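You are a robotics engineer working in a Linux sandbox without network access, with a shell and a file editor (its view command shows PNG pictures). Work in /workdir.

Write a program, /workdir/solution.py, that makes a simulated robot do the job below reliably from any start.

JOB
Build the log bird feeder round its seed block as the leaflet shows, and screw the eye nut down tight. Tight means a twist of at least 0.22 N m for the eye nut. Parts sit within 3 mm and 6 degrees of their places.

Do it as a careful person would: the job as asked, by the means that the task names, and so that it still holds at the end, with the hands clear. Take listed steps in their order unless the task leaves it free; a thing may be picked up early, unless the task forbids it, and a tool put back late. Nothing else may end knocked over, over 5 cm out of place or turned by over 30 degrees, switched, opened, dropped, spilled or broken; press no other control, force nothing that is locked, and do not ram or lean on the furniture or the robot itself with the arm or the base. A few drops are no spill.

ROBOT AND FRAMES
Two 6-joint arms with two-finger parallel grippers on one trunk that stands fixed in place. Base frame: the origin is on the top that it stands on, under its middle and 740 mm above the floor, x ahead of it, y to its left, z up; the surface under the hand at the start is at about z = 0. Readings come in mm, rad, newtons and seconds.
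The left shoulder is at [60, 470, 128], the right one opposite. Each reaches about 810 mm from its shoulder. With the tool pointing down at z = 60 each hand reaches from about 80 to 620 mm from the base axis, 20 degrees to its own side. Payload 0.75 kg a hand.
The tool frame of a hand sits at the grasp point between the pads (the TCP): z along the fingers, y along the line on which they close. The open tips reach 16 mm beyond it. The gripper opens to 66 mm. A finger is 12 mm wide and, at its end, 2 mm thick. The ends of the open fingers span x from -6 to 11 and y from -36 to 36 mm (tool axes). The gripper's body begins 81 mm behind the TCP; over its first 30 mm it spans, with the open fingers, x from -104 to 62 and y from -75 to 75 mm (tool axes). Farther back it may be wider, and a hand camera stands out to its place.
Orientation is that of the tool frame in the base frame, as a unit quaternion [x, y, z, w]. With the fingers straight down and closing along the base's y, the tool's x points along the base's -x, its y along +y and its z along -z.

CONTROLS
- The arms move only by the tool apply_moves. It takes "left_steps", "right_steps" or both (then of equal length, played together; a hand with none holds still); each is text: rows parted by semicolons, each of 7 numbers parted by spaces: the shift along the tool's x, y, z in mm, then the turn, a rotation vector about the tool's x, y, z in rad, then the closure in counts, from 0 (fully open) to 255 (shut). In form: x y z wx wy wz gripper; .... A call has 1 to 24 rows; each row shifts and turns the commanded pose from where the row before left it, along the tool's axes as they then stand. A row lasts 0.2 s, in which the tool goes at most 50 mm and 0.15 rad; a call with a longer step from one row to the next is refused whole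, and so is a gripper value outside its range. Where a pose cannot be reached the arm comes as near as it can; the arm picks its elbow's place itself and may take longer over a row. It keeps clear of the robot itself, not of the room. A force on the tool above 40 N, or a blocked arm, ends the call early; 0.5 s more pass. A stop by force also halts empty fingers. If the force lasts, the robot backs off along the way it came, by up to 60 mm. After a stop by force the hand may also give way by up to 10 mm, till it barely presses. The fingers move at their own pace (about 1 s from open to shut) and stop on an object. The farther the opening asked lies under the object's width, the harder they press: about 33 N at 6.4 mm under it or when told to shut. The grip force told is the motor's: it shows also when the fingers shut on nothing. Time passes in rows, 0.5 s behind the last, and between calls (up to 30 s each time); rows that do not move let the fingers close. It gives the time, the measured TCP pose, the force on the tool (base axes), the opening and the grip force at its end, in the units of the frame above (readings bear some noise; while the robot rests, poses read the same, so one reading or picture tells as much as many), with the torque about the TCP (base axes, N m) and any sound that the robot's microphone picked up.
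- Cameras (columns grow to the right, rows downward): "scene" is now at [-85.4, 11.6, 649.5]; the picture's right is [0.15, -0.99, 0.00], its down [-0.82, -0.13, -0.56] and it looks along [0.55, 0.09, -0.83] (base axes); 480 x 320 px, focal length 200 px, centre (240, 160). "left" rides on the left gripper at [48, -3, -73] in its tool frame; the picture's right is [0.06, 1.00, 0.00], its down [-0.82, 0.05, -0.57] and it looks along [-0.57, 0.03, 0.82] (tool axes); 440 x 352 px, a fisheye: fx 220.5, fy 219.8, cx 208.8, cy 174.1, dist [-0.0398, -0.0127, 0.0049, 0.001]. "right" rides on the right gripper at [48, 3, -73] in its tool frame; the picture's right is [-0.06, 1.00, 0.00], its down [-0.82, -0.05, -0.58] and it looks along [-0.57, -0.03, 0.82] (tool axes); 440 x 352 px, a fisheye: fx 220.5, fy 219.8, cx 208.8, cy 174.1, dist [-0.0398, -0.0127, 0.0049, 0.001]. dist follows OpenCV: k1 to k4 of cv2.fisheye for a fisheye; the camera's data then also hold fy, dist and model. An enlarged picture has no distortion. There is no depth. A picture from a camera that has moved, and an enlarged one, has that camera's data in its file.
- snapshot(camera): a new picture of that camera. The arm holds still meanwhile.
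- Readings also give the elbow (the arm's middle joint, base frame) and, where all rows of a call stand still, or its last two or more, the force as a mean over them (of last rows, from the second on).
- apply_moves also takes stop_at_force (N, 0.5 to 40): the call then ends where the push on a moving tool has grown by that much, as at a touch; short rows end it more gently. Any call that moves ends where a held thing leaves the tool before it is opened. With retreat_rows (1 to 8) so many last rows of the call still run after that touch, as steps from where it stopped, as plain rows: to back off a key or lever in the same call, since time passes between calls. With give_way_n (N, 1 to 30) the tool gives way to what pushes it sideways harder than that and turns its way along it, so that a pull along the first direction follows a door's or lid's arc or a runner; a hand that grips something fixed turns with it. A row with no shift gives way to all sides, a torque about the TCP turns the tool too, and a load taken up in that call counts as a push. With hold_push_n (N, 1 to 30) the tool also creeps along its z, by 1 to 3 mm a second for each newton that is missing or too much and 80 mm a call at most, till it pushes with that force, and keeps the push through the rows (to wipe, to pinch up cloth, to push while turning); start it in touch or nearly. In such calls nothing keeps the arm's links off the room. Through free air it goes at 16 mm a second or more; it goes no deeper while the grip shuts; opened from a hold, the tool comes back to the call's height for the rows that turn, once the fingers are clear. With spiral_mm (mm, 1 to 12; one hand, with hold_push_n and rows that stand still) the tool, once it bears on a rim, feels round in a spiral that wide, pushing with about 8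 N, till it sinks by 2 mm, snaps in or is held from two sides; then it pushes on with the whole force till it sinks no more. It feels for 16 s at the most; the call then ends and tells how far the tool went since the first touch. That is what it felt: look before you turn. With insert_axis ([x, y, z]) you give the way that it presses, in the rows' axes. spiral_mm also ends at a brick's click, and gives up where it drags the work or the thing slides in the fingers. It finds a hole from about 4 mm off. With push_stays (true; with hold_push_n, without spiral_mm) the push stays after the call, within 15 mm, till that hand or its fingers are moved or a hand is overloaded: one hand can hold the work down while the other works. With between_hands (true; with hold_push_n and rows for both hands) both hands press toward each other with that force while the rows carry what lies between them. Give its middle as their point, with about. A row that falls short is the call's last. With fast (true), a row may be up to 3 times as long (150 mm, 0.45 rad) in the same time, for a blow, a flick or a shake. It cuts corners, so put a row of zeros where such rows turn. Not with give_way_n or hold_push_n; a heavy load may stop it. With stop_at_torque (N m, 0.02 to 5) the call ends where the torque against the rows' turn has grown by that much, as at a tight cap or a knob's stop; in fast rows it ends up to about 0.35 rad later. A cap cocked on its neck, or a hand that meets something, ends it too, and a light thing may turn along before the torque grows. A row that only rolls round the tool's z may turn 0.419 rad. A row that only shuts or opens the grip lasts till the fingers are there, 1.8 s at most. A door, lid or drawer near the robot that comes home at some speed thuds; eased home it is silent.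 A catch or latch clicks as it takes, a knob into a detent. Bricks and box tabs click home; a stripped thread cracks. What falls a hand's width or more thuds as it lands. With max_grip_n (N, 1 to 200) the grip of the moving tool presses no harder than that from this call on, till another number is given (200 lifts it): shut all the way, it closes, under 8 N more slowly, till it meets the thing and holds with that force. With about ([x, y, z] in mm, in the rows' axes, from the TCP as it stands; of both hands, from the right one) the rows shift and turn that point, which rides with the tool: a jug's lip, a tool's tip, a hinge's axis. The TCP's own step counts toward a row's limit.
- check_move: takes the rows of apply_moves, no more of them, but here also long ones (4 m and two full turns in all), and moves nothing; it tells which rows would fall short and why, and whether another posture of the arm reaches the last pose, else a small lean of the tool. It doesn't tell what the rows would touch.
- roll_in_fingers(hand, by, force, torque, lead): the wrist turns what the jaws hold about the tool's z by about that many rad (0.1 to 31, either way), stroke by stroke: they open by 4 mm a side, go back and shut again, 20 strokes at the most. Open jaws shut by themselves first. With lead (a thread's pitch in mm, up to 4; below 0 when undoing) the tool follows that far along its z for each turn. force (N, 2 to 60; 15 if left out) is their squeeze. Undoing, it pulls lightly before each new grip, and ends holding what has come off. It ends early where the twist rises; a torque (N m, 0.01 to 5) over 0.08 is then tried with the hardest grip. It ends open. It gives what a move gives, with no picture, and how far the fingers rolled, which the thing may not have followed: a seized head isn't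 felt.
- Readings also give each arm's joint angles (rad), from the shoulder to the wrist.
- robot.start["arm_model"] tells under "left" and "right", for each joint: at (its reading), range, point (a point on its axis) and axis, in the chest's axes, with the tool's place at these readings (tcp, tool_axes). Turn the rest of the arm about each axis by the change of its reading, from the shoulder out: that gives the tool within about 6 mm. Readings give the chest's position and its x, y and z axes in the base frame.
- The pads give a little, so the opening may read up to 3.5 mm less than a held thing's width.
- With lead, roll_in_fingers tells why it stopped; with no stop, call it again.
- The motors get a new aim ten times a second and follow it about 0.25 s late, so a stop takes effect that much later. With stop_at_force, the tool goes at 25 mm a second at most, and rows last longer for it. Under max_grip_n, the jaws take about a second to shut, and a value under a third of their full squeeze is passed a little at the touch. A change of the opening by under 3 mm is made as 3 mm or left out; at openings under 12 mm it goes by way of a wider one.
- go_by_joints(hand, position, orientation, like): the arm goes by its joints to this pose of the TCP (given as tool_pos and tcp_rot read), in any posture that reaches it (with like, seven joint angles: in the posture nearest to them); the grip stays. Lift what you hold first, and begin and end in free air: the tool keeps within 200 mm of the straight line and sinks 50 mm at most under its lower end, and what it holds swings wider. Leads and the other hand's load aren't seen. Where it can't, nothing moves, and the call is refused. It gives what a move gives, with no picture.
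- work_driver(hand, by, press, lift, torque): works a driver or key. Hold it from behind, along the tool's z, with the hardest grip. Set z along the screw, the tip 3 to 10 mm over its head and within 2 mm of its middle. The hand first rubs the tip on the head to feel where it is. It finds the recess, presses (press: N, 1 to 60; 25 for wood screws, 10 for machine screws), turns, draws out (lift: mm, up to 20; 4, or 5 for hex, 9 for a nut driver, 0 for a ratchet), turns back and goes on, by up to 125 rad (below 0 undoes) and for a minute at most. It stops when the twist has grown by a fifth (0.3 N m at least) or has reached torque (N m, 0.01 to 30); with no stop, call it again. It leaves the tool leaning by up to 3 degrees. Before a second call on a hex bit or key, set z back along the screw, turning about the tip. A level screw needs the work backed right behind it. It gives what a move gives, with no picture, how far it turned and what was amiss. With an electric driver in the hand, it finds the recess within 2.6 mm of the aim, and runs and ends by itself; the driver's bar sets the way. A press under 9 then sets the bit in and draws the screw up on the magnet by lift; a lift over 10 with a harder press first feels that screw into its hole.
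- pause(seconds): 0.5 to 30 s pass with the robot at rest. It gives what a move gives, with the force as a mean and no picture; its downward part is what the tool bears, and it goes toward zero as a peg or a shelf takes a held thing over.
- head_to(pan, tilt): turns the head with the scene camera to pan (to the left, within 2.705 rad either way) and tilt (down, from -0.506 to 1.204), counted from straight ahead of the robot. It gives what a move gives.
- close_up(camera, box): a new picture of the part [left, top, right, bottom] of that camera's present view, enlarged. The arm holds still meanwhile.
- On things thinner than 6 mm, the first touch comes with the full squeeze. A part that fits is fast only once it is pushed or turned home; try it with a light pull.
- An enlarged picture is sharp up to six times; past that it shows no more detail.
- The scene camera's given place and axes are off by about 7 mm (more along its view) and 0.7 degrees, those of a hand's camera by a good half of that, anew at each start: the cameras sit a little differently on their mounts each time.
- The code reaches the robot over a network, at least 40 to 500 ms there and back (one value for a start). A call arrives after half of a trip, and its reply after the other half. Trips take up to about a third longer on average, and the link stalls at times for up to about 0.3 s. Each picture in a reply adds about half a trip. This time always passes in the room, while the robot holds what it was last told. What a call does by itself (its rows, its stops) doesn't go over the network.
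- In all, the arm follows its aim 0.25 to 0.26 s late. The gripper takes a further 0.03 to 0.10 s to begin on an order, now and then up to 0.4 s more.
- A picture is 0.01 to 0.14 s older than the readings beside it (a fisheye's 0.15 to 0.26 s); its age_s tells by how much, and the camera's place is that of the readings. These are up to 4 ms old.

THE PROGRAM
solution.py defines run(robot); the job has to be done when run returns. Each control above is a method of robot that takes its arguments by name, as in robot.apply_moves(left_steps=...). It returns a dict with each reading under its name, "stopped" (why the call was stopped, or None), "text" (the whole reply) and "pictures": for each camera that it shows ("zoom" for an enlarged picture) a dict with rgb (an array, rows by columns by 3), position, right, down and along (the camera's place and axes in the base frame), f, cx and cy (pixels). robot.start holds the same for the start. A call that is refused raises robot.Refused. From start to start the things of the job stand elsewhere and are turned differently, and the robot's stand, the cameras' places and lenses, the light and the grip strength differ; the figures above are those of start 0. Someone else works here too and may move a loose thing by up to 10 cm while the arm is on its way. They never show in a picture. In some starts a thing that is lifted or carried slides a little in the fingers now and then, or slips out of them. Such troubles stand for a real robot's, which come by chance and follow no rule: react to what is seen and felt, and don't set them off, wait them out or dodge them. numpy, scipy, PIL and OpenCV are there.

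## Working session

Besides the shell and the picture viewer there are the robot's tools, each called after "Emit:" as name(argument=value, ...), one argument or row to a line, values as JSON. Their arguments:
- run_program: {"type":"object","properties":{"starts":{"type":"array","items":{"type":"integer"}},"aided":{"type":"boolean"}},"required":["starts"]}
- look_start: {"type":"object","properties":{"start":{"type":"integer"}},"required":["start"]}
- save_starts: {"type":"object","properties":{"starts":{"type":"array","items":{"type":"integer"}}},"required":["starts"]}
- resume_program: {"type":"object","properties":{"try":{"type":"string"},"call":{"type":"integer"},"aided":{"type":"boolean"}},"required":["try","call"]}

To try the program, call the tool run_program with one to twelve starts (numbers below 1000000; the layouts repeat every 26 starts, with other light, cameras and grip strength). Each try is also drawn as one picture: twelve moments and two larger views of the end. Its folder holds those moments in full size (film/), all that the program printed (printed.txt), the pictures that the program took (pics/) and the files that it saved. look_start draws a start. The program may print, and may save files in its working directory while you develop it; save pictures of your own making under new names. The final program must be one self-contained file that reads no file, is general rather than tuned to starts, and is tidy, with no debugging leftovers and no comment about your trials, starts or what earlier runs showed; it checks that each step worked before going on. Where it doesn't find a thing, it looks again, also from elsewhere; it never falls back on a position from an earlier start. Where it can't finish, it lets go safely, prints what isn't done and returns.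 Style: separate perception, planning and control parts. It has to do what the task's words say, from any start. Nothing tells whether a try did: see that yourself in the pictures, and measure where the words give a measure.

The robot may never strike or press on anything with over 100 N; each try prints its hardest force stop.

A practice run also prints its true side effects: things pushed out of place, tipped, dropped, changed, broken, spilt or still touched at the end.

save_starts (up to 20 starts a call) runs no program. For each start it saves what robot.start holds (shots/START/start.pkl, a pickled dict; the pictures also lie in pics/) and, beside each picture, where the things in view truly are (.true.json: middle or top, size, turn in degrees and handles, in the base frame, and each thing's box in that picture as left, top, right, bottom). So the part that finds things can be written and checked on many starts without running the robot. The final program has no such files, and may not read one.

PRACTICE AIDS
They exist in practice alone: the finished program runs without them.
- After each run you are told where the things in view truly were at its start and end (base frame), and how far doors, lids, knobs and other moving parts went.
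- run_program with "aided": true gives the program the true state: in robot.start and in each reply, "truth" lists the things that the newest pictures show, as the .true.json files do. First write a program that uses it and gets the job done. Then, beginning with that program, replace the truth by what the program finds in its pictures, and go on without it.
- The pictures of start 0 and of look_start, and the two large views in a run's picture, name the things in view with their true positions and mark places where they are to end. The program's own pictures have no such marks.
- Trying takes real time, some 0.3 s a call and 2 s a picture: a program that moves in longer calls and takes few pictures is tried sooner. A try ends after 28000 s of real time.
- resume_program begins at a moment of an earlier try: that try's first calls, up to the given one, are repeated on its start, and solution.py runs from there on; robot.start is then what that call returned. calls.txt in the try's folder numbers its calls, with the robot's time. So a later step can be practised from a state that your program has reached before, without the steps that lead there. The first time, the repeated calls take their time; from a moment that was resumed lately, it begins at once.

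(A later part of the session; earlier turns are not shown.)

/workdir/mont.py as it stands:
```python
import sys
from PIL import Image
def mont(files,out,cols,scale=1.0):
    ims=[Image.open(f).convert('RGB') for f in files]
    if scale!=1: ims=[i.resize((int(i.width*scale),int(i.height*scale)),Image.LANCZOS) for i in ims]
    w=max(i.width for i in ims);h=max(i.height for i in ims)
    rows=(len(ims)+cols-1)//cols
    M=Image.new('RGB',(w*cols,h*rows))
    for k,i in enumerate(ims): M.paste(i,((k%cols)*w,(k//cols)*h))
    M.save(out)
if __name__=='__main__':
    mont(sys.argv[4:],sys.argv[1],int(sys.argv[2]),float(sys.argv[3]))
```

Emit:
run_program(
  starts=[180,181,184,186,188,190,192,196],
  aided=true,
)

```text
start 180: the program ran to its end; ended at 2139 s after 1206 calls; force stops 0; side effects: none; picture: runs/048_start180/film.png
truly, at the start (base frame, mm): feeder floor middle [417.0, 31.0, 103.0], turned -177.0 degrees; notched log middle [548.0, -336.0, 26.0], turned 90.0 degrees; notched log middle [548.0, -184.0, 26.0], turned 90.0 degrees; notched log middle [504.0, -336.0, 26.0], turned 90.0 degrees; notched log middle [504.0, -184.0, 26.0], turned 90.0 degrees; notched log middle [460.0, -336.0, 26.0], turned 90.0 degrees; notched log middle [460.0, -184.0, 26.0], turned 90.0 degrees; notched log middle [416.0, -336.0, 26.0], turned 90.0 degrees; notched log middle [416.0, -184.0, 26.0], turned 90.0 degrees; notched log middle [372.0, -336.0, 26.0], turned 90.0 degrees; notched log middle [317.0, -184.0, 11.0], turned -101.0 degrees; seed block middle [643.0, 170.0, 26.0], turned 89.0 degrees; gable middle [407.0, 184.0, 46.0], turned 176.0 degrees; gable middle [410.0, 228.0, 46.0], turned 176.0 degrees; feeder roof middle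 [402.0, 386.0, 48.0], turned -28.0 degrees; copper collar middle [571.0, 265.0, 16.0], turned -57.0 degrees
truly, at the end (base frame, mm): feeder floor middle [464.0, 8.0, 103.0], turned 146.0 degrees; notched log middle [501.0, -18.0, 35.0], turned 55.0 degrees; notched log middle [500.0, -18.0, 98.0], turned 56.0 degrees; notched log middle [438.0, -29.0, 51.0], turned -35.0 degrees; notched log middle [438.0, -29.0, 83.0], turned -35.0 degrees; notched log middle [490.0, 45.0, 51.0], turned 145.0 degrees; notched log middle [502.0, -18.0, 67.0], turned 55.0 degrees; notched log middle [427.0, 34.0, 67.0], turned 55.0 degrees; notched log middle [427.0, 34.0, 35.0], turned 55.0 degrees; notched log middle [426.0, 34.0, 99.0], turned 56.0 degrees; seed block middle [463.0, 8.0, 53.0], turned -79.0 degrees; gable middle [437.0, -29.0, 134.0], turned 145.0 degrees; feeder roof middle [462.0, 8.0, 151.0], turned -35.0 degrees; copper collar middle [463.0, 9.0, 192.0], turned 148.0 degrees; eye nut middle [464.0, 8.0, 219.0], turned -112.0 degrees; lamp battery middle [220.0, -720.0, 141.0], turned 94.0 degrees
c1206 The feeder is built and the eye nut is tight.
c1206 t 2139 real 3815

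start 181: the program ran to its end; ended at 2165 s after 1290 calls; force stops 0; side effects: none; picture: runs/048_start181/film.png
truly, at the start (base frame, mm): feeder floor middle [410.0, 53.0, 103.0], turned 98.0 degrees; notched log middle [548.0, -286.0, 26.0], turned 90.0 degrees; notched log middle [548.0, -134.0, 26.0], turned 90.0 degrees; notched log middle [504.0, -286.0, 26.0], turned 90.0 degrees; notched log middle [504.0, -134.0, 26.0], turned 90.0 degrees; notched log middle [460.0, -286.0, 26.0], turned 90.0 degrees; notched log middle [460.0, -134.0, 26.0], turned 90.0 degrees; notched log middle [416.0, -286.0, 26.0], turned 90.0 degrees; notched log middle [416.0, -134.0, 26.0], turned 90.0 degrees; notched log middle [372.0, -286.0, 26.0], turned 90.0 degrees; notched log middle [285.0, -226.0, 11.0], turned -45.0 degrees; seed block middle [572.0, 235.0, 49.0], turned 124.0 degrees; gable middle [411.0, 206.0, 46.0], turned -174.0 degrees; gable middle [407.0, 250.0, 46.0], turned -174.0 degrees; feeder roof middle [339.0, 419.0, 42.0], turned -59.0 degrees; bird feeder leaflet middle [180.0, 65.0, 133.0], turned 90.0 degrees
truly, at the end (base frame, mm): feeder floor middle [401.0, 68.0, 103.0], turned 85.0 degrees; notched log middle [403.0, 111.0, 98.0], turned -4.0 degrees; notched log middle [397.0, 23.0, 35.0], turned -4.0 degrees; notched log middle [397.0, 22.0, 99.0], turned 176.0 degrees; notched log middle [397.0, 21.0, 67.0], turned -4.0 degrees; notched log middle [356.0, 69.0, 83.0], turned -94.0 degrees; notched log middle [356.0, 70.0, 51.0], turned 85.0 degrees; notched log middle [445.0, 63.0, 83.0], turned 86.0 degrees; notched log middle [405.0, 112.0, 35.0], turned 175.0 degrees; notched log middle [446.0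, 64.0, 51.0], turned 86.0 degrees; notched log middle [403.0, 111.0, 67.0], turned 176.0 degrees; seed block middle [399.0, 68.0, 53.0], turned 51.0 degrees; gable middle [355.0, 70.0, 134.0], turned 86.0 degrees; feeder roof middle [400.0, 68.0, 151.0], turned -94.0 degrees; copper collar middle [399.0, 68.0, 192.0], turned -139.0 degrees; eye nut middle [401.0, 68.0, 219.0], turned -144.0 degrees
c254 Trouble: a part has slipped from the right hand
c1290 The feeder is built and the eye nut is tight.
c1290 t 2165 real 3776

start 184: the program ran to its end; ended at 2175 s after 1135 calls; force stops 0; side effects: none; picture: runs/048_start184/film.png
truly, at the start (base frame, mm): feeder floor middle [447.0, 12.0, 103.0], turned 88.0 degrees; notched log middle [598.0, -336.0, 26.0], turned 90.0 degrees; notched log middle [598.0, -184.0, 26.0], turned 90.0 degrees; notched log middle [554.0, -336.0, 26.0], turned 90.0 degrees; notched log middle [554.0, -184.0, 26.0], turned 90.0 degrees; notched log middle [510.0, -336.0, 26.0], turned 90.0 degrees; notched log middle [510.0, -184.0, 26.0], turned 90.0 degrees; notched log middle [466.0, -336.0, 26.0], turned 90.0 degrees; notched log middle [466.0, -184.0, 26.0], turned 90.0 degrees; notched log middle [422.0, -336.0, 26.0], turned 90.0 degrees; notched log middle [422.0, -184.0, 26.0], turned 90.0 degrees; seed block middle [700.0, 167.0, 26.0], turned -83.0 degrees; gable middle [458.0, 149.0, 46.0], turned 177.0 degrees; gable middle [461.0, 193.0, 46.0], turned 177.0 degrees; feeder roof middle [412.0, 348.0, 47.0], turned 87.0 degrees; copper collar middle [598.0, 251.0, 16.0], turned 87.0 degrees
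truly, at the end (base frame, mm): feeder floor middle [449.0, 18.0, 103.0], turned 71.0 degrees; notched log middle [434.0, -25.0, 99.0], turned -19.0 degrees; notched log middle [464.0, 60.0, 98.0], turned 161.0 degrees; notched log middle [434.0, -24.0, 67.0], turned 161.0 degrees; notched log middle [406.0, 33.0, 82.0], turned 71.0 degrees; notched log middle [491.0, 5.0, 51.0], turned 71.0 degrees; notched log middle [464.0, 61.0, 66.0], turned 161.0 degrees; notched log middle [463.0, 61.0, 35.0], turned -18.0 degrees; notched log middle [491.0, 4.0, 83.0], turned 70.0 degrees; notched log middle [434.0, -24.0, 35.0], turned 161.0 degrees; notched log middle [407.0, 33.0, 51.0], turned 71.0 degrees; seed block middle [448.0, 20.0, 53.0], turned 55.0 degrees; gable middle [407.0, 33.0, 134.0], turned 70.0 degrees; feeder roof middle [449.0, 18.0, 151.0], turned 70.0 degrees; copper collar middle [447.0, 18.0, 192.0], turned 110.0 degrees; eye nut middle [449.0, 18.0, 219.0], turned -111.0 degrees
c1135 The feeder is built and the eye nut is tight.
c1135 t 2175 real 3933

start 186: the program ran to its end; ended at 2208 s after 1245 calls; force stops 0; side effects: none; picture: runs/048_start186/film.png
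truly, at the start (base frame, mm): feeder floor middle [461.0, 55.0, 103.0], turned 75.0 degrees; notched log middle [596.0, -298.0, 26.0], turned 90.0 degrees; notched log middle [597.0, -146.0, 26.0], turned 90.0 degrees; notched log middle [552.0, -298.0, 26.0], turned 90.0 degrees; notched log middle [553.0, -146.0, 26.0], turned 90.0 degrees; notched log middle [508.0, -298.0, 26.0], turned 90.0 degrees; notched log middle [509.0, -146.0, 26.0], turned 90.0 degrees; notched log middle [464.0, -297.0, 26.0], turned 90.0 degrees; notched log middle [465.0, -145.0, 26.0], turned 90.0 degrees; notched log middle [420.0, -297.0, 26.0], turned 90.0 degrees; notched log middle [421.0, -145.0, 26.0], turned 90.0 degrees; seed block middle [666.0, 133.0, 27.0], turned -160.0 degrees; gable middle [471.0, 210.0, 46.0], turned -177.0 degrees; gable middle [469.0, 254.0, 46.0], turned -177.0 degrees; feeder roof middle [459.0, 398.0, 48.0], turned -92.0 degrees; copper collar middle [614.0, 323.0, 16.0], turned -39.0 degrees
truly, at the end (base frame, mm): feeder floor middle [466.0, 65.0, 103.0], turned 50.0 degrees; notched log middle [501.0, 36.0, 51.0], turned 50.0 degrees; notched log middle [431.0, 93.0, 51.0], turned 50.0 degrees; notched log middle [494.0, 102.0, 98.0], turned 141.0 degrees; notched log middle [437.0, 31.0, 35.0], turned -40.0 degrees; notched log middle [431.0, 94.0, 83.0], turned 51.0 degrees; notched log middle [438.0, 30.0, 67.0], turned -40.0 degrees; notched log middle [494.0, 99.0, 67.0], turned 141.0 degrees; notched log middle [438.0, 32.0, 99.0], turned -39.0 degrees; notched log middle [501.0, 37.0, 83.0], turned 51.0 degrees; notched log middle [495.0, 99.0, 35.0], turned 140.0 degrees; seed block middle [465.0, 65.0, 53.0], turned -36.0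 degrees; feeder roof middle [466.0, 67.0, 151.0], turned -129.0 degrees; copper collar middle [465.0, 66.0, 192.0], turned -24.0 degrees; eye nut middle [466.0, 65.0, 219.0], turned -73.0 degrees; lamp battery middle [270.0, -670.0, 141.0], turned 94.0 degrees
c1245 The feeder is built and the eye nut is tight.
c1245 t 2208 real 4329

start 188: the program ran to its end; ended at 2466 s after 1298 calls; force stops 1, the hardest at 40 N; side effects: none; picture: runs/048_start188/film.png
truly, at the start (base frame, mm): feeder floor middle [453.0, 80.0, 103.0], turned 83.0 degrees; notched log middle [598.0, -286.0, 26.0], turned 90.0 degrees; notched log middle [598.0, -134.0, 26.0], turned 90.0 degrees; notched log middle [554.0, -286.0, 26.0], turned 90.0 degrees; notched log middle [554.0, -134.0, 26.0], turned 90.0 degrees; notched log middle [510.0, -286.0, 26.0], turned 90.0 degrees; notched log middle [510.0, -134.0, 26.0], turned 90.0 degrees; notched log middle [466.0, -286.0, 26.0], turned 90.0 degrees; notched log middle [466.0, -134.0, 26.0], turned 90.0 degrees; notched log middle [422.0, -286.0, 26.0], turned 90.0 degrees; notched log middle [369.0, -120.0, 11.0], turned 99.0 degrees; seed block middle [600.0, 142.0, 27.0], turned -11.0 degrees; gable middle [451.0, 227.0, 46.0], turned -179.0 degrees; gable middle [450.0, 271.0, 46.0], turned -179.0 degrees; feeder roof middle [451.0, 433.0, 48.0], turned 175.0 degrees; copper collar middle [598.0, 357.0, 16.0], turned 11.0 degrees
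truly, at the end (base frame, mm): feeder floor middle [456.0, 79.0, 103.0], turned 83.0 degrees; notched log middle [496.0, 74.0, 88.0], turned 94.0 degrees; notched log middle [322.0, 537.0, 11.0], turned 175.0 degrees; notched log middle [471.0, 161.0, 45.0], turned -42.0 degrees; notched log middle [332.0, 128.0, 11.0], turned 92.0 degrees; notched log middle [453.0, 34.0, 67.0], turned 176.0 degrees; notched log middle [413.0, 82.0, 51.0], turned 83.0 degrees; notched log middle [503.0, 74.0, 51.0], turned 83.0 degrees; notched log middle [463.0, 123.0, 35.0], turned 174.0 degrees; notched log middle [452.0, 34.0, 35.0], turned 174.0 degrees; notched log middle [426.0, 97.0, 70.0], turned 55.0 degrees; seed block middle [457.0, 77.0, 53.0], turned -81.0 degrees; gable middle [451.0, 227.0, 46.0], turned -179.0 degrees; gable middle [350.0, -19.0, 17.0], turned 92.0 degrees; feeder roof middle [450.0, 434.0, 48.0], turned 175.0 degrees; copper collar middle [598.0, 357.0, 16.0], turned 11.0 degrees
c389 Trouble: there is no room for the left hand
c583 Trouble: no hand can take the log
c630 Trouble: the gable is not where it was
c742 Trouble: there is no room for the left hand
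c782 Trouble: no hand can take the log
c889 Trouble: there is no room for the right hand
c992 Trouble: the left camera does not show things where they should be
c1032 Trouble: no free path for the right arm
c1043 Trouble: the right camera does not show things where they should be
c1058 Trouble: the right arm has fallen short
c1091 Trouble: the right arm does not reach so far
c1152 Trouble: the left arm was stopped: stopped in row 2 (left hand): the force on the tool passed its limit at 40 N (the readings are from after the stop); the commanded pose is now the measured one
c1296 Trouble: the log is not where it was
c1298 Not done. Still to be put in place: 1 x log, 2 x log, 2 x gable, 1 x roof, 1 x collar, 1 x eye nut; then the eye nut has to be tightened.
c1298 t 2466 real 3591

start 190: the program ran to its end; ended at 1508 s after 885 calls; force stops 0; side effects: none; picture: runs/048_start190/film.png
truly, at the start (base frame, mm): feeder floor middle [490.0, 38.0, 103.0], turned 90.0 degrees; notched log middle [598.0, -336.0, 26.0], turned 90.0 degrees; notched log middle [598.0, -184.0, 26.0], turned 90.0 degrees; notched log middle [554.0, -336.0, 26.0], turned 90.0 degrees; notched log middle [554.0, -184.0, 26.0], turned 90.0 degrees; notched log middle [510.0, -336.0, 26.0], turned 90.0 degrees; notched log middle [510.0, -184.0, 26.0], turned 90.0 degrees; notched log middle [466.0, -336.0, 26.0], turned 90.0 degrees; notched log middle [466.0, -184.0, 26.0], turned 90.0 degrees; notched log middle [422.0, -336.0, 26.0], turned 90.0 degrees; notched log middle [422.0, -184.0, 26.0], turned 90.0 degrees; seed block middle [599.0, 189.0, 49.0], turned 88.0 degrees; gable middle [466.0, 173.0, 46.0], turned 178.0 degrees; gable middle [467.0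, 217.0, 46.0], turned 178.0 degrees; feeder roof middle [475.0, 355.0, 48.0], turned 88.0 degrees; copper collar middle [591.0, 301.0, 16.0], turned 118.0 degrees
truly, at the end (base frame, mm): feeder floor middle [489.0, 38.0, 103.0], turned 90.0 degrees; notched log middle [490.0, -7.0, 99.0], turned 0.0 degrees; notched log middle [444.0, 38.0, 51.0], turned 90.0 degrees; notched log middle [489.0, 83.0, 99.0], turned -180.0 degrees; notched log middle [490.0, 83.0, 35.0], turned 1.0 degrees; notched log middle [489.0, -6.0, 35.0], turned 0.0 degrees; notched log middle [490.0, 84.0, 67.0], turned 0.0 degrees; notched log middle [445.0, 39.0, 83.0], turned -90.0 degrees; notched log middle [489.0, -7.0, 67.0], turned 0.0 degrees; seed block middle [488.0, 40.0, 53.0], turned 22.0 degrees; gable middle [445.0, 38.0, 134.0], turned 90.0 degrees; feeder roof middle [490.0, 38.0, 151.0], turned 90.0 degrees; copper collar middle [364.0, 476.0, 5.0], turned -120.0 degrees; eye nut middle [593.0, 380.0, 18.0], turned 42.0 degrees; lamp battery middle [270.0, -720.0, 141.0], turned 94.0 degrees; battery charger middle [440.0, -780.0, 150.0], turned -90.0 degrees
c535 Trouble: there is no room for the left hand
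c564 Trouble: the fingers have not closed on the collar
c591 Trouble: the fingers have not closed on the collar
c616 Trouble: the fingers have not closed on the collar
c655 Trouble: the collar is not where it was
c674 Trouble: the fingers have not closed on the collar
c764 Trouble: the left arm does not reach so far
c812 Trouble: the fingers have not closed on the collar
c835 Trouble: the fingers have not closed on the collar
c853 Trouble: the collar is not where it was
c881 Trouble: the fingers have not closed on the collar
c885 Not done. Still to be put in place: 1 x collar, 1 x eye nut; then the eye nut has to be tightened.
c885 t 1508 real 2097

start 192: the program ran to its end; ended at 2124 s after 1152 calls; force stops 0; side effects: none; picture: runs/048_start192/film.png
truly, at the start (base frame, mm): feeder floor middle [412.0, 78.0, 103.0], turned 88.0 degrees; notched log middle [548.0, -286.0, 26.0], turned 90.0 degrees; notched log middle [548.0, -134.0, 26.0], turned 90.0 degrees; notched log middle [504.0, -286.0, 26.0], turned 90.0 degrees; notched log middle [504.0, -134.0, 26.0], turned 90.0 degrees; notched log middle [460.0, -286.0, 26.0], turned 90.0 degrees; notched log middle [460.0, -134.0, 26.0], turned 90.0 degrees; notched log middle [416.0, -286.0, 26.0], turned 90.0 degrees; notched log middle [416.0, -134.0, 26.0], turned 90.0 degrees; notched log middle [372.0, -286.0, 26.0], turned 90.0 degrees; notched log middle [372.0, -134.0, 26.0], turned 90.0 degrees; seed block middle [583.0, 251.0, 49.0], turned 43.0 degrees; gable middle [414.0, 215.0, 46.0], turned -179.0 degrees; gable middle [413.0, 259.0, 46.0], turned -179.0 degrees; feeder roof middle [388.0, 427.0, 48.0], turned 127.0 degrees; bird feeder leaflet middle [185.0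, 61.0, 133.0], turned 84.0 degrees
truly, at the end (base frame, mm): feeder floor middle [395.0, 85.0, 103.0], turned 68.0 degrees; notched log middle [378.0, 43.0, 35.0], turned -22.0 degrees; notched log middle [379.0, 43.0, 67.0], turned -22.0 degrees; notched log middle [379.0, 43.0, 99.0], turned -22.0 degrees; notched log middle [437.0, 69.0, 83.0], turned 68.0 degrees; notched log middle [354.0, 101.0, 83.0], turned 68.0 degrees; notched log middle [353.0, 101.0, 51.0], turned 68.0 degrees; notched log middle [437.0, 68.0, 51.0], turned -112.0 degrees; notched log middle [412.0, 127.0, 35.0], turned 158.0 degrees; seed block middle [394.0, 87.0, 53.0], turned 48.0 degrees; feeder roof middle [396.0, 86.0, 151.0], turned 68.0 degrees; copper collar middle [394.0, 86.0, 192.0], turned -54.0 degrees; eye nut middle [395.0, 85.0, 219.0], turned -116.0 degrees; lamp battery middle [220.0, -670.0, 141.0], turned 94.0 degrees; battery charger middle [390.0, -730.0, 150.0], turned -90.0 degrees; feeder roof board middle [457.0, 347.0, 13.0], turned 91.0 degrees
c422 Trouble: the collar is not where it was
c455 Trouble: the collar is not where it was
c625 Trouble: the eye nut is not where it was
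c1152 The feeder is built and the eye nut is tight.
c1152 t 2124 real 3731

start 196: the program ran to its end; ended at 697 s after 429 calls; force stops 1, the hardest at 46 N; side effects: none; picture: runs/048_start196/film.png
truly, at the start (base frame, mm): feeder floor middle [443.0, 60.0, 103.0], turned 101.0 degrees; notched log middle [598.0, -286.0, 26.0], turned 90.0 degrees; notched log middle [598.0, -134.0, 26.0], turned 90.0 degrees; notched log middle [554.0, -286.0, 26.0], turned 90.0 degrees; notched log middle [554.0, -134.0, 26.0], turned 90.0 degrees; notched log middle [510.0, -286.0, 26.0], turned 90.0 degrees; notched log middle [510.0, -134.0, 26.0], turned 90.0 degrees; notched log middle [466.0, -286.0, 26.0], turned 90.0 degrees; notched log middle [466.0, -134.0, 26.0], turned 90.0 degrees; notched log middle [422.0, -286.0, 26.0], turned 90.0 degrees; notched log middle [422.0, -134.0, 26.0], turned 90.0 degrees; seed block middle [627.0, 219.0, 49.0], turned -150.0 degrees; gable middle [458.0, 207.0, 46.0], turned 180.0 degrees; gable middle [458.0, 251.0, 46.0], turned 180.0 degrees; feeder roof middle [381.0, 423.0, 45.0], turned -127.0 degrees; eye nut middle [620.0, 378.0, 17.0], turned 63.0 degrees
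truly, at the end (base frame, mm): feeder floor middle [448.0, 62.0, 103.0], turned 102.0 degrees; notched log middle [598.0, -286.0, 26.0], turned 90.0 degrees; notched log middle [598.0, -134.0, 26.0], turned 90.0 degrees; notched log middle [554.0, -286.0, 26.0], turned 90.0 degrees; notched log middle [590.0, -474.0, 11.0], turned -41.0 degrees; notched log middle [510.0, -286.0, 26.0], turned 90.0 degrees; notched log middle [464.0, -463.0, 11.0], turned -136.0 degrees; notched log middle [466.0, -286.0, 26.0], turned 90.0 degrees; notched log middle [439.0, 106.0, 35.0], turned -168.0 degrees; notched log middle [443.0, -11.0, 26.0], turned -123.0 degrees; notched log middle [360.0, -457.0, 11.0], turned -152.0 degrees; seed block middle [447.0, 64.0, 53.0], turned -146.0 degrees; gable middle [458.0, 207.0, 46.0], turned 180.0 degrees; gable middle [458.0, 251.0, 46.0], turned 180.0 degrees; feeder roof middle [381.0, 423.0, 45.0], turned -127.0 degrees; copper collar middle [564.0, 440.0, 16.0], turned -138.0 degrees
c174 Trouble: no hand can take the log
c213 Trouble: the right arm was stopped: stopped in row 11 (right hand): the force on the tool passed its limit at 46 N (the readings are from after the stop); the commanded pose is now the measured one
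c250 Trouble: no hand can take the log
c296 Trouble: no hand can take the log
c318 Trouble: no hand can take the log
c330 Trouble: no hand can take the log
c346 Trouble: no hand can take the log
c363 Trouble: no hand can take the log
c379 Trouble: no hand can take the log
c394 Trouble: no hand can take the log
c410 Trouble: no hand can take the log
c427 Trouble: no hand can take the log
c429 Not done. Still to be put in place: 1 x log, 2 x log, 2 x log, 2 x log, 2 x log, 2 x gable, 1 x roof, 1 x collar, 1 x eye nut; then the eye nut has to be tightened.
c429 t 697 real 993
```

```bash
cd /workdir && cut -c1-260 runs/048_start196/log.txt | sed -n 1,75p
```

```text
CP 0 stage 16 try 1 t 0 real 0
rack[509,-216,0,0,0,0] | loor[443,55,0,-79,0,0] | flet[305,-3,0,-5,0,0] | able[458,202,26,0,0,0] | able[458,246,26,180,0,0] | roof[378,419,82,-38,-4,1] | tray[503,332,0,0,0,0] | lock?[627,213,48,-22,0,0] | log[421,-140,26,-90,0,-1] | log[597,-140,26,89,0,0] | 
  L1 c28 l share 0.83/1739 hand [ 2.6 -0.6  0.7  3.9 -0.4 -0.3] fl [ 0.1 -0.5  0.1]  
  L2 c30 r share 0.84/2276 hand [-5.  -1.7  9.9  1.7 -1.1  1.7] fl [-0. -0. -0.]  
explore seed block [627.2 213.3  48.4] left [591.4 222.  142.2 160.1  14.6 180. ]
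  L3 c35 l share 0.74/2006 0.86/947 hand [-0.2 -2.4  0.4  0.   0.  -0.1] tgt [-0.3  0.2  0.2 -0.3  0.1  0.4] fl [0.2 0.  0.1] Terr [-0.7  0.5 -0.4] yaw -52 tilt 0/0  slide 0.03
  -> [(array([626.9, 213.5,  48.6, -21.8,  -0.1,  -0.2]), np.True_)]
take seed block cost 1.8 left [626.9 213.5  48.6 -21.8  -0.1  -0.2] [624.6 220.4  63.5 -71.7 -42.3 179.9] w 54.0
  L4 c39 l share 0.74/1457 0.90/370 hand [-0.8 -2.3 -0.8  0.   0.1 -0.4] tgt [ 0.2  0.5  0.  -0.1  0.2  0.2] fl [-1.3 -0.2 -0.1] Terr [ 0.7  1.5 -0.4] yaw -51 tilt 0/0  slide 0.03
  grip left 51.3 10.3
  L5 c46 l share 0.81/6719 0.81/560 hand [ 1.1 -0.2  0.9  0.1 -0.1  0. ] held [ 0.2 -1.3  0.8 -2.1 -0.2 -2. ] fl [ 1.1  0.7 -0.1] Terr [ 0.  -0.1  0.6] yaw -52 tilt 3/2  slide 0.01
  L6 c49 l share 0.79/5398 0.81/707 hand [-0.5 -1.2 -0.1  0.   0.  -0.1] held [-0.1 -0.3 -0.2  0.5 -0.5  0.4] fl [ 0.1  0.1 -0. ] Terr [ 0.8 -0.2  1.1] yaw -52 tilt 0/1  slide 0.03
    misfit align [[-0.6, 0.9, 197.6]]
  L7 c58 l share 0.79/5391 0.81/705 hand [-0.1  0.1  0.1  0.1 -0.  -0. ] held [-0.  -0.1 -0.1  0.2 -0.1  0.1] fl [-0.1 -0.2  0. ] Terr [ 0.7 -0.7  0.5] yaw -52 tilt 0/1  slide 0.02
    misfit align [[0.2, 0.3, 194.0]]
    misfit sink [[-0.1, 0.6, 194.0]]
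    dip 12.3 moved [  2.2  -2.  -11.5]
    misfit sink [[1.3, -0.8, 182.4]]
  L8 c61 l share 0.80/5359 0.85/695 hand [-0.2 -0.1 -0.3  0.  -0.  -0. ] held [-0.1  0.   0.1  0.   0.1 -0. ] fl [ 0.1  0.  -0. ] Terr [ 0.4 -0.7  1.4] yaw -52 tilt 1/1  slide 0.04
    misfit thread [[1.1, -1.1, 181.9]]
  L9 c63 l share 0.77/2725 0.83/384 hand [-0.3 -0.2 -0.8  0.   0.1  0. ] held [ 0.5  0.1  0.8 -0.1  1.8 -0.1] fl [-0.2 -0.6 -0.1] Terr [ 0.5 -0.9  0.8] yaw -52 tilt 2/0  slide 0.00
  L10 c65 l share 0.78/2464 0.85/344 hand [-0.1  0.1  0.4  0.1 -0.1 -0. ] held [ 0.1  0.   0.2 -0.   0.6 -0.1] fl [-0.1  0.3  0.1] Terr [ 0.2 -2.1  0.2] yaw -52 tilt 1/2  slide 0.04
  L11 c67 l share 0.78/2186 0.84/352 hand [ 0.3 -0.2 -0.2 -0.1 -0.1 -0. ] held [ 0.2  0.1 -0.  -0.1  0.6 -0.1] fl [-0.1 -0.  -0. ] Terr [ 0.5 -1.7  0. ] yaw -52 tilt 1/2  slide 0.00
  L12 c72 l share 0.78/2770 0.64/293 hand [-0.7  0.1 -0.7  0.  -0.1 -0.1] tgt [-0.2  0.9  0.8 -0.4 -0.3  0. ] fl [ 0.1 -0.   0. ] Terr [-0.3 -0.1  0.3] yaw -52 tilt 1/0 
    judged seed block True 0.64 0.36 [-1.  -0.1  0.8  0.2 -0.4 -0. ] SEAT Terr [-0.  -1.  -0.5] yaw -52 tilt 0/0
CP 72 stage 15 try 1 t 114 real 231
take log cost 8.4 right [ 464.9 -140.    26.2  -90.4   -0.1    0.6] [ 464.9 -126.8   34.8  -90.2   14.9 -179.4] w 22.0
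  L13 c76 r share 0.80/3353 hand [-1.6 -7.9 -4.7 -0.5 -0.1 -0. ] fl [ 0.1  0.4 -0. ]  
  L14 c78 r share 0.81/3010 0.94/422 hand [-1.2  0.6 -0.6  0.  -0.1  0.1] tgt [ 0.5 -0.2  0.1 -0.2 -0.3  0.1] fl [ 0.   0.3 -0. ] Terr [ 0.7 -1.4  0. ] yaw 0 tilt 1/0  slide 0.00
  grip right 19.7 18.7
hand-over [ 375.5  -63.3  185.5 -152.6  -33.2 -106.3] cost 7.3 w 22.0
  L15 c93 r share 0.66/1176 0.69/449 hand [-1.3 -1.8 -4.1 -0.8  0.8 -0.3] held [ 0.2 -0.3  0.2 -0.7  0.4  0.7] fl [ 0.6  1.8 -0. ] Terr [-0.2 -1.4  2.9] yaw 1 tilt 103/103  BEST [ 0. -0. -0. -0. -0.  0.] 0.69 slide 0.12[-3.5 -7.7  2.8 -3.7 -0.  -4.7] BEST [-0.
  L16 c97 l share 0.65/2386 0.67/929 hand [ 0.4  0.5  1.3 -0.   0.3 -0. ] tgt [ 0.3 -0.8 -1.9  0.1 -0.3 -0.1] fl [-0.4  0.1 -0.2] Terr [ 1.1 -2.   1.7] yaw 1 tilt 103/103  BEST [-0.  0.  0.  0.  0.  0.] 0.68 slide 0.10[ 1.8  6.3 -1.4  0.   0.   0. ] BEST [ 0. 
  L17 c100 l share 0.65/2289 0.66/902 hand [-0.1 -0.1 -0.6  0.1  0.1 -0. ] tgt [ 0.1 -0.3 -0.1 -0.   0.1  0.1] fl [ 0.5  0.3 -0.1] Terr [ 1.  -2.7  2.6] yaw 1 tilt 103/103  BEST [-0. -0. -0. -0. -0.  0.] 0.67 slide 0.13[ 1.8  6.3 -1.4  0.   0.   0. ] BEST [ 0.
  grip left 20.7 17.4
  L18 c109 l share 0.71/2220 0.60/610 hand [ 0.1 -0.3 -0.1  0.  -0.2 -0. ] held [-0.1 -0.5  0.4  0.2  0.9  0. ] fl [-1.1 -2.4  0.4] Terr [-0.3  0.  -0.2] yaw -1 tilt 179/180  BEST [-0. -0.  0. -0. -0. -0.] 0.60 slide 0.03
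  L19 c111 l share 0.66/1826 0.50/610 hand [-0.2 -0.1 -0.1  0.   0.  -0. ] held [-0.  -0.   0.   0.4  0.1  0.1] fl [ 0.1 -0.1  0. ] Terr [-0.1  0.2  0.8] yaw 0 tilt 180/179  BEST [ 0.  0. -0. -0.  0. -0.] 0.50 slide 0.09[ 16.9  -8.1 -31.6   5.4 -27.8  10. ] BE
    misfit align [[-0.4, -0.5, 7.9], [-0.5, -0.2, 7.6]]
    misfit sink [[0.5, -1.1, 7.9], [0.4, -0.8, 7.6]]
    dip 9.8 moved [-0.8 -0.1 -7.5]
    misfit sink [[-0.4, -1.0, 1.0], [-0.4, -0.8, 0.1]]
  L20 c115 l share 0.68/2632 0.64/463 hand [ 0.1  0.3 -0.6 -0.   0.1  0.1] tgt [-0.6 -0.7  0.  -1.   1.1 -0.3] fl [-0.3 -0.1 -0. ] Terr [ 0.1 -0.5  0. ] yaw -0 tilt 178/180  BEST [ 0.  0.  0. -0.  0. -0.] 0.64 slide 0.03
    judged log True 0.64 0.30 [ 0.6 -0.4  0.  -1.3 -0.7 -0.2] SEAT Terr [ 0.4  0.2 -0. ] yaw -0 tilt 180/180
CP 115 stage 14 try 1 t 196 real 343
take log cost 4.2 right [ 420.5 -292.4   26.1   90.1   -0.1   -1.1] [ 418.4 -266.    36.6   81.2   38.   165.9] w 22.0
  L21 c119 r share 0.53/1601 0.66/322 hand [ 3.7 -5.   1.4 -0.4 -0.4  0.2] tgt [-0.3 -1.6  0.9 -1.4  0.6 -0.9] fl [0. 0. 0.] Terr [ 0.8 -3.   0.1] yaw -1 tilt 1/0  slide 0.03
  L22 c121 r share 0.54/1758 0.69/339 hand [ 0.9 -0.  -0.4  0.1 -0.1  0.1] tgt [-0.2 -5.2  0.3  0.8 -0.   0.1] fl [0. 0. 0.] Terr [ 0.5 -8.2  0.3] yaw -0 tilt 1/0  slide 0.04
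  grip right 20.7 18.2
  L23 c128 r share 0.59/1872 0.27/439 hand [-6.5  9.   2.3  1.4 -0.1  0.4] held [-25.8  -1.7  20.5  -0.9   2.9  -1.2] fl [ 1.1 -0.9  0. ] Terr [21.6  5.  -0.3] yaw -0 tilt 3/1  BEST [-0.3 -0.6  0.4 -0.1  0.1 -0.4] 0.32 slide 0.07[32.9  7.7 -3.2 -0.   0.   0. ]
  L24 c130 r share 0.68/1687 0.40/259 hand [-1.4  2.2  0.8 -0.1  0.2  0.1] held [-2.2 -0.4  2.3 -0.2 -0.5 -0.1] fl [ 0.6 -0.1 -0.3] Terr [23.9  4.9  0.4] yaw 1 tilt 0/3  BEST [ 3.   0.5 -1.2  0.2 -1.4  0.2] 0.52 slide 0.05
    misfit align [[1.8, 6.0, 9.6], [2.0, 4.9, 9.1]]
  L25 c136 r share 0.70/1566 0.47/263 hand [-0.3  0.6  0.5 -0.1  0.1 -0.1] held [ 0.  -0.2  0.1  0.1  0.   0.1] fl [-0.2  0.4  0. ] Terr [24.5  4.6 -0.1] yaw -0 tilt 0/3  BEST [-0.  -0.  -0.   0.  -0.   0.1] 0.48 slide 0.02
    misfit align [[0.4, -1.1, 7.7], [0.4, -0.6, 8.1]]
  L26 c142 r share 0.68/1596 0.44/247 hand [-0.4  0.3 -0.4 -0.2  0.1 -0.1] held [-0.1 -0.2  0.2  0.  -0.   0.1] fl [ 0.1  0.2 -0. ] Terr [24.1  3.9  1.1] yaw 0 tilt 0/3  BEST [ 0.   0.  -0.8  0.2 -1.1 -0.1] 0.50 slide 0.01
    misfit align [[-0.0, 0.5, 8.0], [-0.0, 0.4, 8.1]]
    misfit sink [[0.4, 1.4, 8.0], [0.4, 1.3, 8.1]]
    dip 10.1 moved [ 0.3  0.9 -0.3]
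    misfit sink [[0.7, 3.2, 8.5], [0.8, 2.3, 8.0]]
    misfit sink [[0.7, 3.2, 8.5], [0.8, 2.3, 8.0]]
    dip 13.3 moved [ 1.7  0.7 -0.6]
    misfit sink [[2.3, 4.6, 8.8], [2.6, 2.9, 7.6]]
  L27 c146 r share 0.67/1620 0.43/253 hand [-0.2  0.1 -0.  -0.1  0.  -0.1] held [-0.1 -0.1  0.2 -0.   0.1  0.1] fl [0.1 0.3 0. ] Terr [24.4  4.7  0.1] yaw 0 tilt 0/3  BEST [-0.2 -0.  -0.8  0.2 -1.  -0. ] 0.49 slide 0.09[ -2.3   2.7 -17.8  -6.1  35.    6.1] BES
    misfit align [[0.3, 0.3, 8.0], [0.4, 0.2, 8.1]]
    misfit sink [[0.8, 1.2, 8.0], [0.8, 1.0, 8.1]]
    dip 10.1 moved [ 0.6  0.8 -0.9]
    misfit sink [[1.4, 2.3, 7.8], [1.5, 1.9, 7.3]]
    misfit sink [[1.4, 2.3, 7.8], [1.5, 1.9, 7.3]]
    dip 12.6 moved [0.4 1.1 0.8]
    misfit sink [[1.6, 4.6, 9.7], [1.9, 3.2, 8.3]]
  L28 c150 r share 0.73/1555 0.44/246 hand [ 0.1  0.5  0.4 -0.  -0.  -0. ] held [-0.1 -0.   0.1 -0.  -0.1  0. ] fl [-0.1 -0.   0. ] Terr [24.1  4.6  0.3] yaw -0 tilt 0/3  BEST [-0.1 -0.  -0.8  0.1 -1.1 -0. ] 0.48 slide 0.06[ -2.3   2.7 -18.   -6.   35.    6. ]
    misfit align [[0.0, 0.1, 8.3], [0.0, 0.1, 8.2]]
    misfit sink [[0.4, 1.0, 8.3], [0.4, 1.0, 8.2]]
    dip 10.3 moved [-3.9  2.1 -2.8]
    misfit sink [[-3.6, 3.8, 5.6], [-3.5, 3.1, 5.5]]
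    misfit sink [[-3.6, 3.8, 5.6], [-3.5, 3.1, 5.5]]
```

View /workdir/runs/048_start196/film.png

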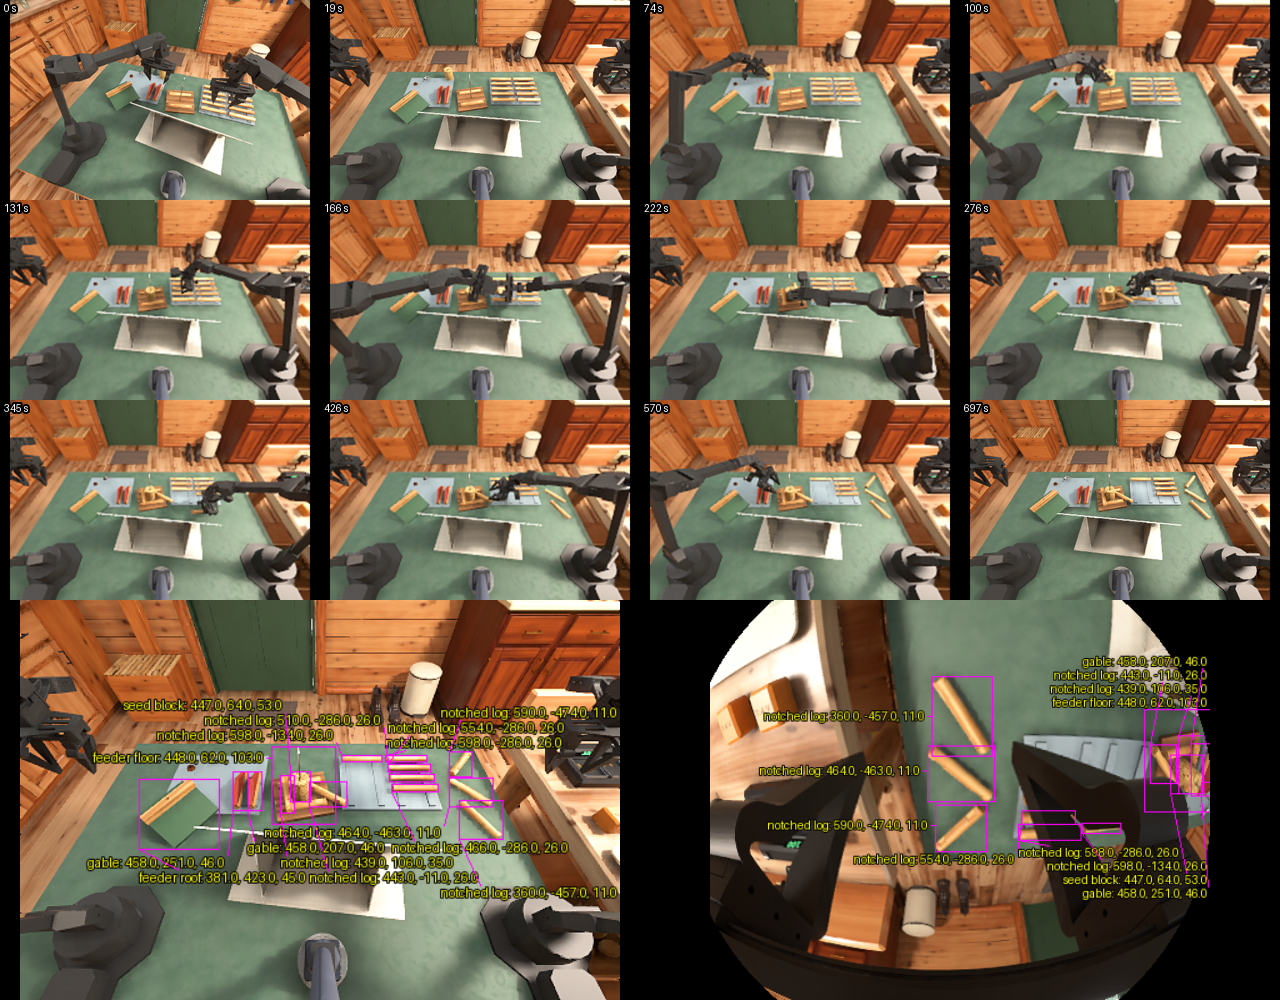

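```bash
cd /workdir/runs/048_start196 && python3 ../../mont.py /tmp/m.png 2 1.0 L021_0.jpg L022_0.jpg L023_0.jpg L024_0.jpg; grep -E '^  L2[1-4] ' log.txt | cut -c100-420
```

```text
  0.6 -0.9] fl [0. 0. 0.] Terr [ 0.8 -3.   0.1] yaw -1 tilt 1/0  slide 0.03
 -0.   0.1] fl [0. 0. 0.] Terr [ 0.5 -8.2  0.3] yaw -0 tilt 1/0  slide 0.04
 -0.9   2.9  -1.2] fl [ 1.1 -0.9  0. ] Terr [21.6  5.  -0.3] yaw -0 tilt 3/1  BEST [-0.3 -0.6  0.4 -0.1  0.1 -0.4] 0.32 slide 0.07[32.9  7.7 -3.2 -0.   0.   0. ] BEST [33.   7.3 -2.9 -0.2  1.3  0.8] 0.45
2 -0.5 -0.1] fl [ 0.6 -0.1 -0.3] Terr [23.9  4.9  0.4] yaw 1 tilt 0/3  BEST [ 3.   0.5 -1.2  0.2 -1.4  0.2] 0.52 slide 0.05
```

View /tmp/m.png

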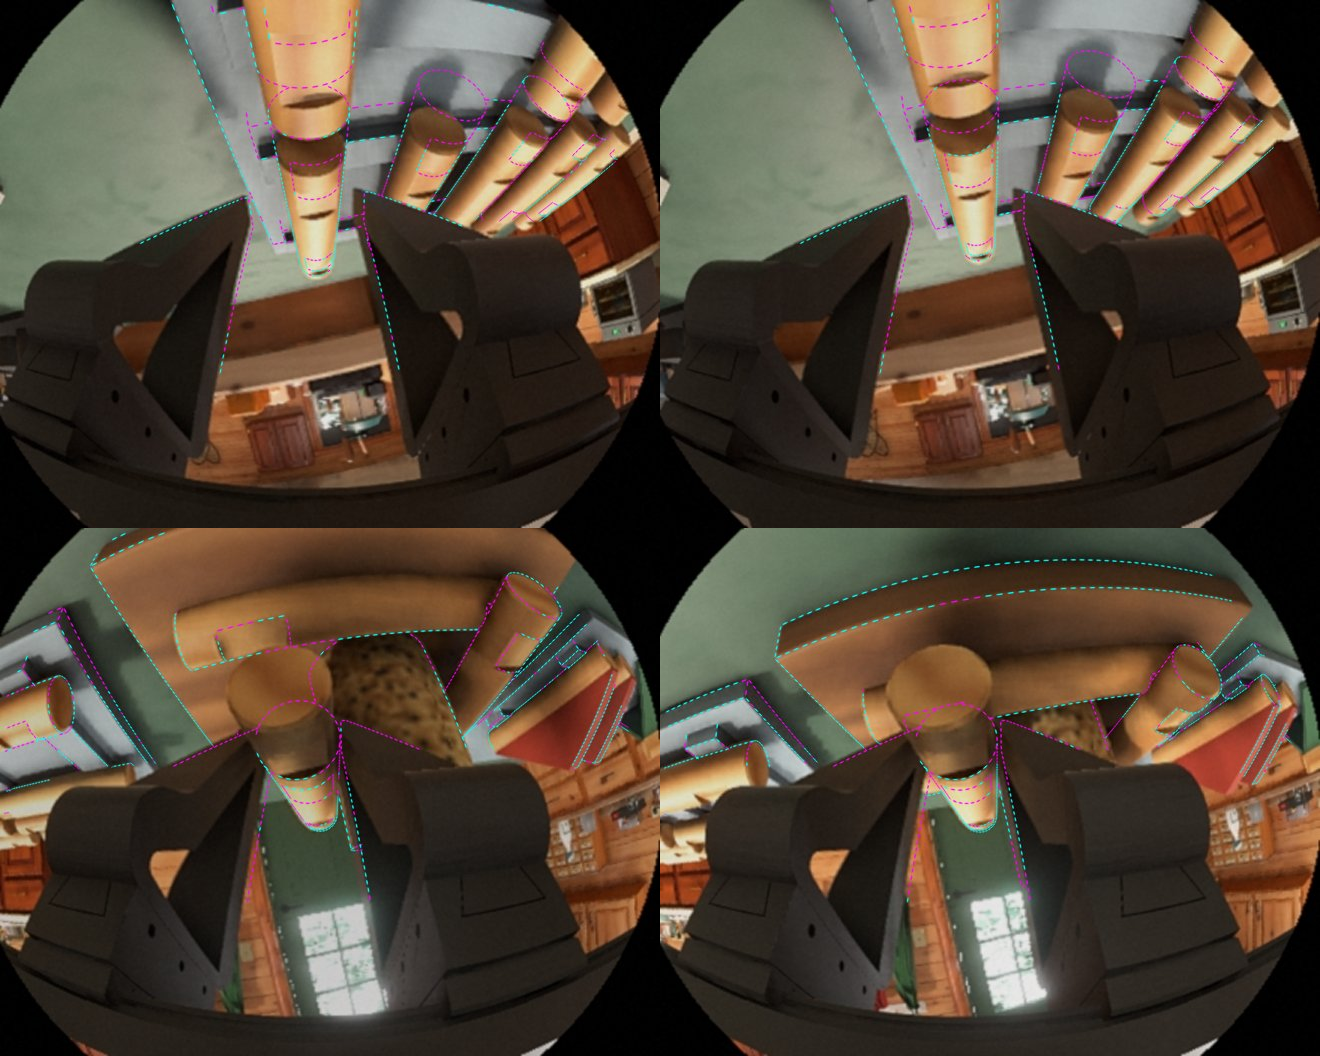

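```bash
cd /workdir && grep -nE '^(CP|take|PRINT|hand-over|put down|check|make room|explore|  ->|    judged|survey)' runs/048_start188/log.txt | cut -c1-200 | sed -n 14,62p
```

```text
64:    judged log True 0.87 0.28 [ 0.3 -0.7 -0.   0.1  0.8 -0.4] SEAT Terr [-1.5 -0.7 -0. ] yaw 0 tilt 0/0
65:CP 163 stage 13 try 1 t 301 real 433
66:take log cost 2.8 right [ 518.7 -135.7   26.4   88.8    1.    -1.6] [ 516.5 -166.2   34.3   95.8  -30.3  166.6] w 22.0
81:    judged log True 0.89 0.49 [ 1.1 -0.8 -0.5 -0.8 -0.3  0.2] SEAT Terr [-0.7 -1.5  0. ] yaw 0 tilt 0/0
82:CP 183 stage 12 try 1 t 338 real 483
83:take log cost 3.9 right [ 473.9 -288.3   26.2  -90.1    0.1    1.5] [ 473.7 -319.8   32.6   91.1  -39.1  178.1] w 22.0
100:    judged log True 0.77 0.43 [-0.5  1.   0.  -0.4  0.2  0.1] SEAT Terr [1.7 0.5 0. ] yaw 0 tilt 0/0
101:CP 210 stage 11 try 1 t 384 real 544
102:take log cost 3.8 right [ 518.1 -288.4   26.2  -90.3   -0.1    1.2] [ 516.6 -258.7   34.6  -95.5  -24.6 -167.6] w 22.0
112:    judged log True 0.70 0.36 [ 0.2 -0.3 -0.5 -0.6 -1.6 -0.4] SEAT Terr [ 0.5 -0.7  0. ] yaw 0 tilt 0/0
113:CP 229 stage 10 try 1 t 426 real 595
114:take log cost 7.4 right [ 562.3 -288.6   26.1  -90.4   -0.     1.1] [ 562.2 -285.3   34.1  -90.4   -0.  -178.9] w 22.0
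117:hand-over [356.5 -24.8 142.4  70.4 -55.3  18.2] cost 7.2 w 22.0
133:    judged log True 0.71 0.46 [ 0.4  1.2 -0.2 -0.6  0.3 -0.4] SEAT Terr [ 1.5 -0.3  0. ] yaw 0 tilt 180/180
134:CP 276 stage 9 try 1 t 522 real 736
135:take log cost 2.7 right [ 606.2 -288.9   26.1  -90.1    0.2    1. ] [ 606.1 -321.2   31.3   91.   -46.1  178.5] w 22.0
148:    judged log True 0.73 0.16 [ 0.1  0.4 -0.3  0.5  0.1  0.2] SEAT Terr [ 1.7 -0.5  0. ] yaw 0 tilt 0/0
149:CP 303 stage 8 try 1 t 572 real 804
150:take log cost 2.3 right [ 562.9 -135.9   26.2  -90.4   -0.2    1.6] [ 561.  -165.5   34.7   94.9  -24.3  167.3] w 22.0
165:    judged log True 0.73 0.34 [ 0.9  0.3 -0.5 -0.9 -0.  -0.1] SEAT Terr [ 1.3 -0.5  0. ] yaw 0 tilt 0/0
166:CP 328 stage 7 try 1 t 615 real 860
167:take log cost 5.5 right [ 606.7 -136.3   26.2  -91.5   -1.1    0.5] [ 601.2 -132.6   35.6  -91.5   -1.1 -149.5] w 22.0
185:    judged log True 0.80 0.29 [ 0.5  0.1  0.  -0.2 -1.4  0.2] SEAT Terr [ 1.5 -0.7  0. ] yaw 0 tilt 0/0
186:CP 369 stage 6 try 1 t 682 real 948
187:take log cost 7.4 right [ 377.3 -121.4   10.9  -81.5   -0.    -1. ] [ 375.2 -106.2   21.9  -81.5   -0.   179. ] w 22.0
190:hand-over [356.5 -24.8 142.4  70.4 -55.3  18.2] cost 5.7 w 22.0
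194:PRINT c389 Trouble: there is no room for the left hand
195:CP 389 stage 6 try 2 t 727 real 1014
196:survey c 395
198:hand-over [367.4  -1.8 188.   45.9 -57.4  53.6] cost 6.2 w 22.0
221:    judged log False 0.64 1.63 [-1.4  2.9  3.  -7.7 -1.6  2.1] SEAT Terr [2.5 2.7 0. ] yaw -2 tilt 180/172
222:CP 448 stage 5 try 1 t 839 real 1222
223:check log
225:    judged log False 0.66 1.12 [-2.8  1.1 -0.5 -4.4 -0.8  0.6] SEAT Terr [2.5 2.6 0. ] yaw -2 tilt 180/172
227:    judged log True 0.59 0.68 [-1.8  0.2  0.5 -2.1 -0.9 -0.4] SEAT Terr [2.5 2.6 0. ] yaw -2 tilt 180/172
228:take gable cost 0.7 left [460.5 270.6  26.1   0.6   0.2   0.2] [ 452.7  270.4   56.5    0.5  -35.8 -179.8] w 12.0
238:    judged gable False 0.28 10.27 [-23.4  14.9  -0.5  -0.4  -3.   28.8] SEAT Terr [ 63.8 104.2 115.5] yaw -13 tilt 0/90
239:CP 481 stage 4 try 1 t 909 real 1319
240:check gable
242:    judged gable False 0.26 9.54 [ -8.3  24.4  -0.1  -0.    2.4 -12.1] SEAT Terr [ 63.7 104.3 115.5] yaw -13 tilt 0/90
244:    judged gable False 0.22 8.10 [ -3.4 -15.5   0.4   0.3  -0.8 -40.5] SEAT Terr [ 63.9 104.1 115.5] yaw -13 tilt 0/90
246:    judged gable False 0.26 8.80 [ -4.1  23.4   0.1   1.3   2.9 -11.8] SEAT Terr [ 63.7 104.3 115.5] yaw -13 tilt 0/90
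247:check log
249:    judged log False 0.37 8.92 [-24.1   0.5   0.5   0.9  -1.   39.1] SEAT Terr [20.5 10.6  6. ] yaw -15 tilt 180/155
251:    judged log False 0.42 1.74 [-4.5  1.3  3.9  0.7 -0.1  5. ] SEAT Terr [20.5 10.6  6. ] yaw -15 tilt 180/155
253:    judged log False 0.43 1.59 [-4.3  0.4  3.6  2.5 -1.   4.1] SEAT Terr [20.5 10.6  6. ] yaw -15 tilt 180/155
254:check log
256:    judged log False 0.37 11.59 [ -3.7   4.2  -1.1   0.1 -58.   -0.7] SEAT Terr [-0.6 -1.6 32. ] yaw 1 tilt 0/0
258:    judged log False 0.38 1.50 [-3.8 -1.4  1.1  2.4  2.4 -0.2] SEAT Terr [-0.5 -1.6 32. ] yaw 1 tilt 0/0
```

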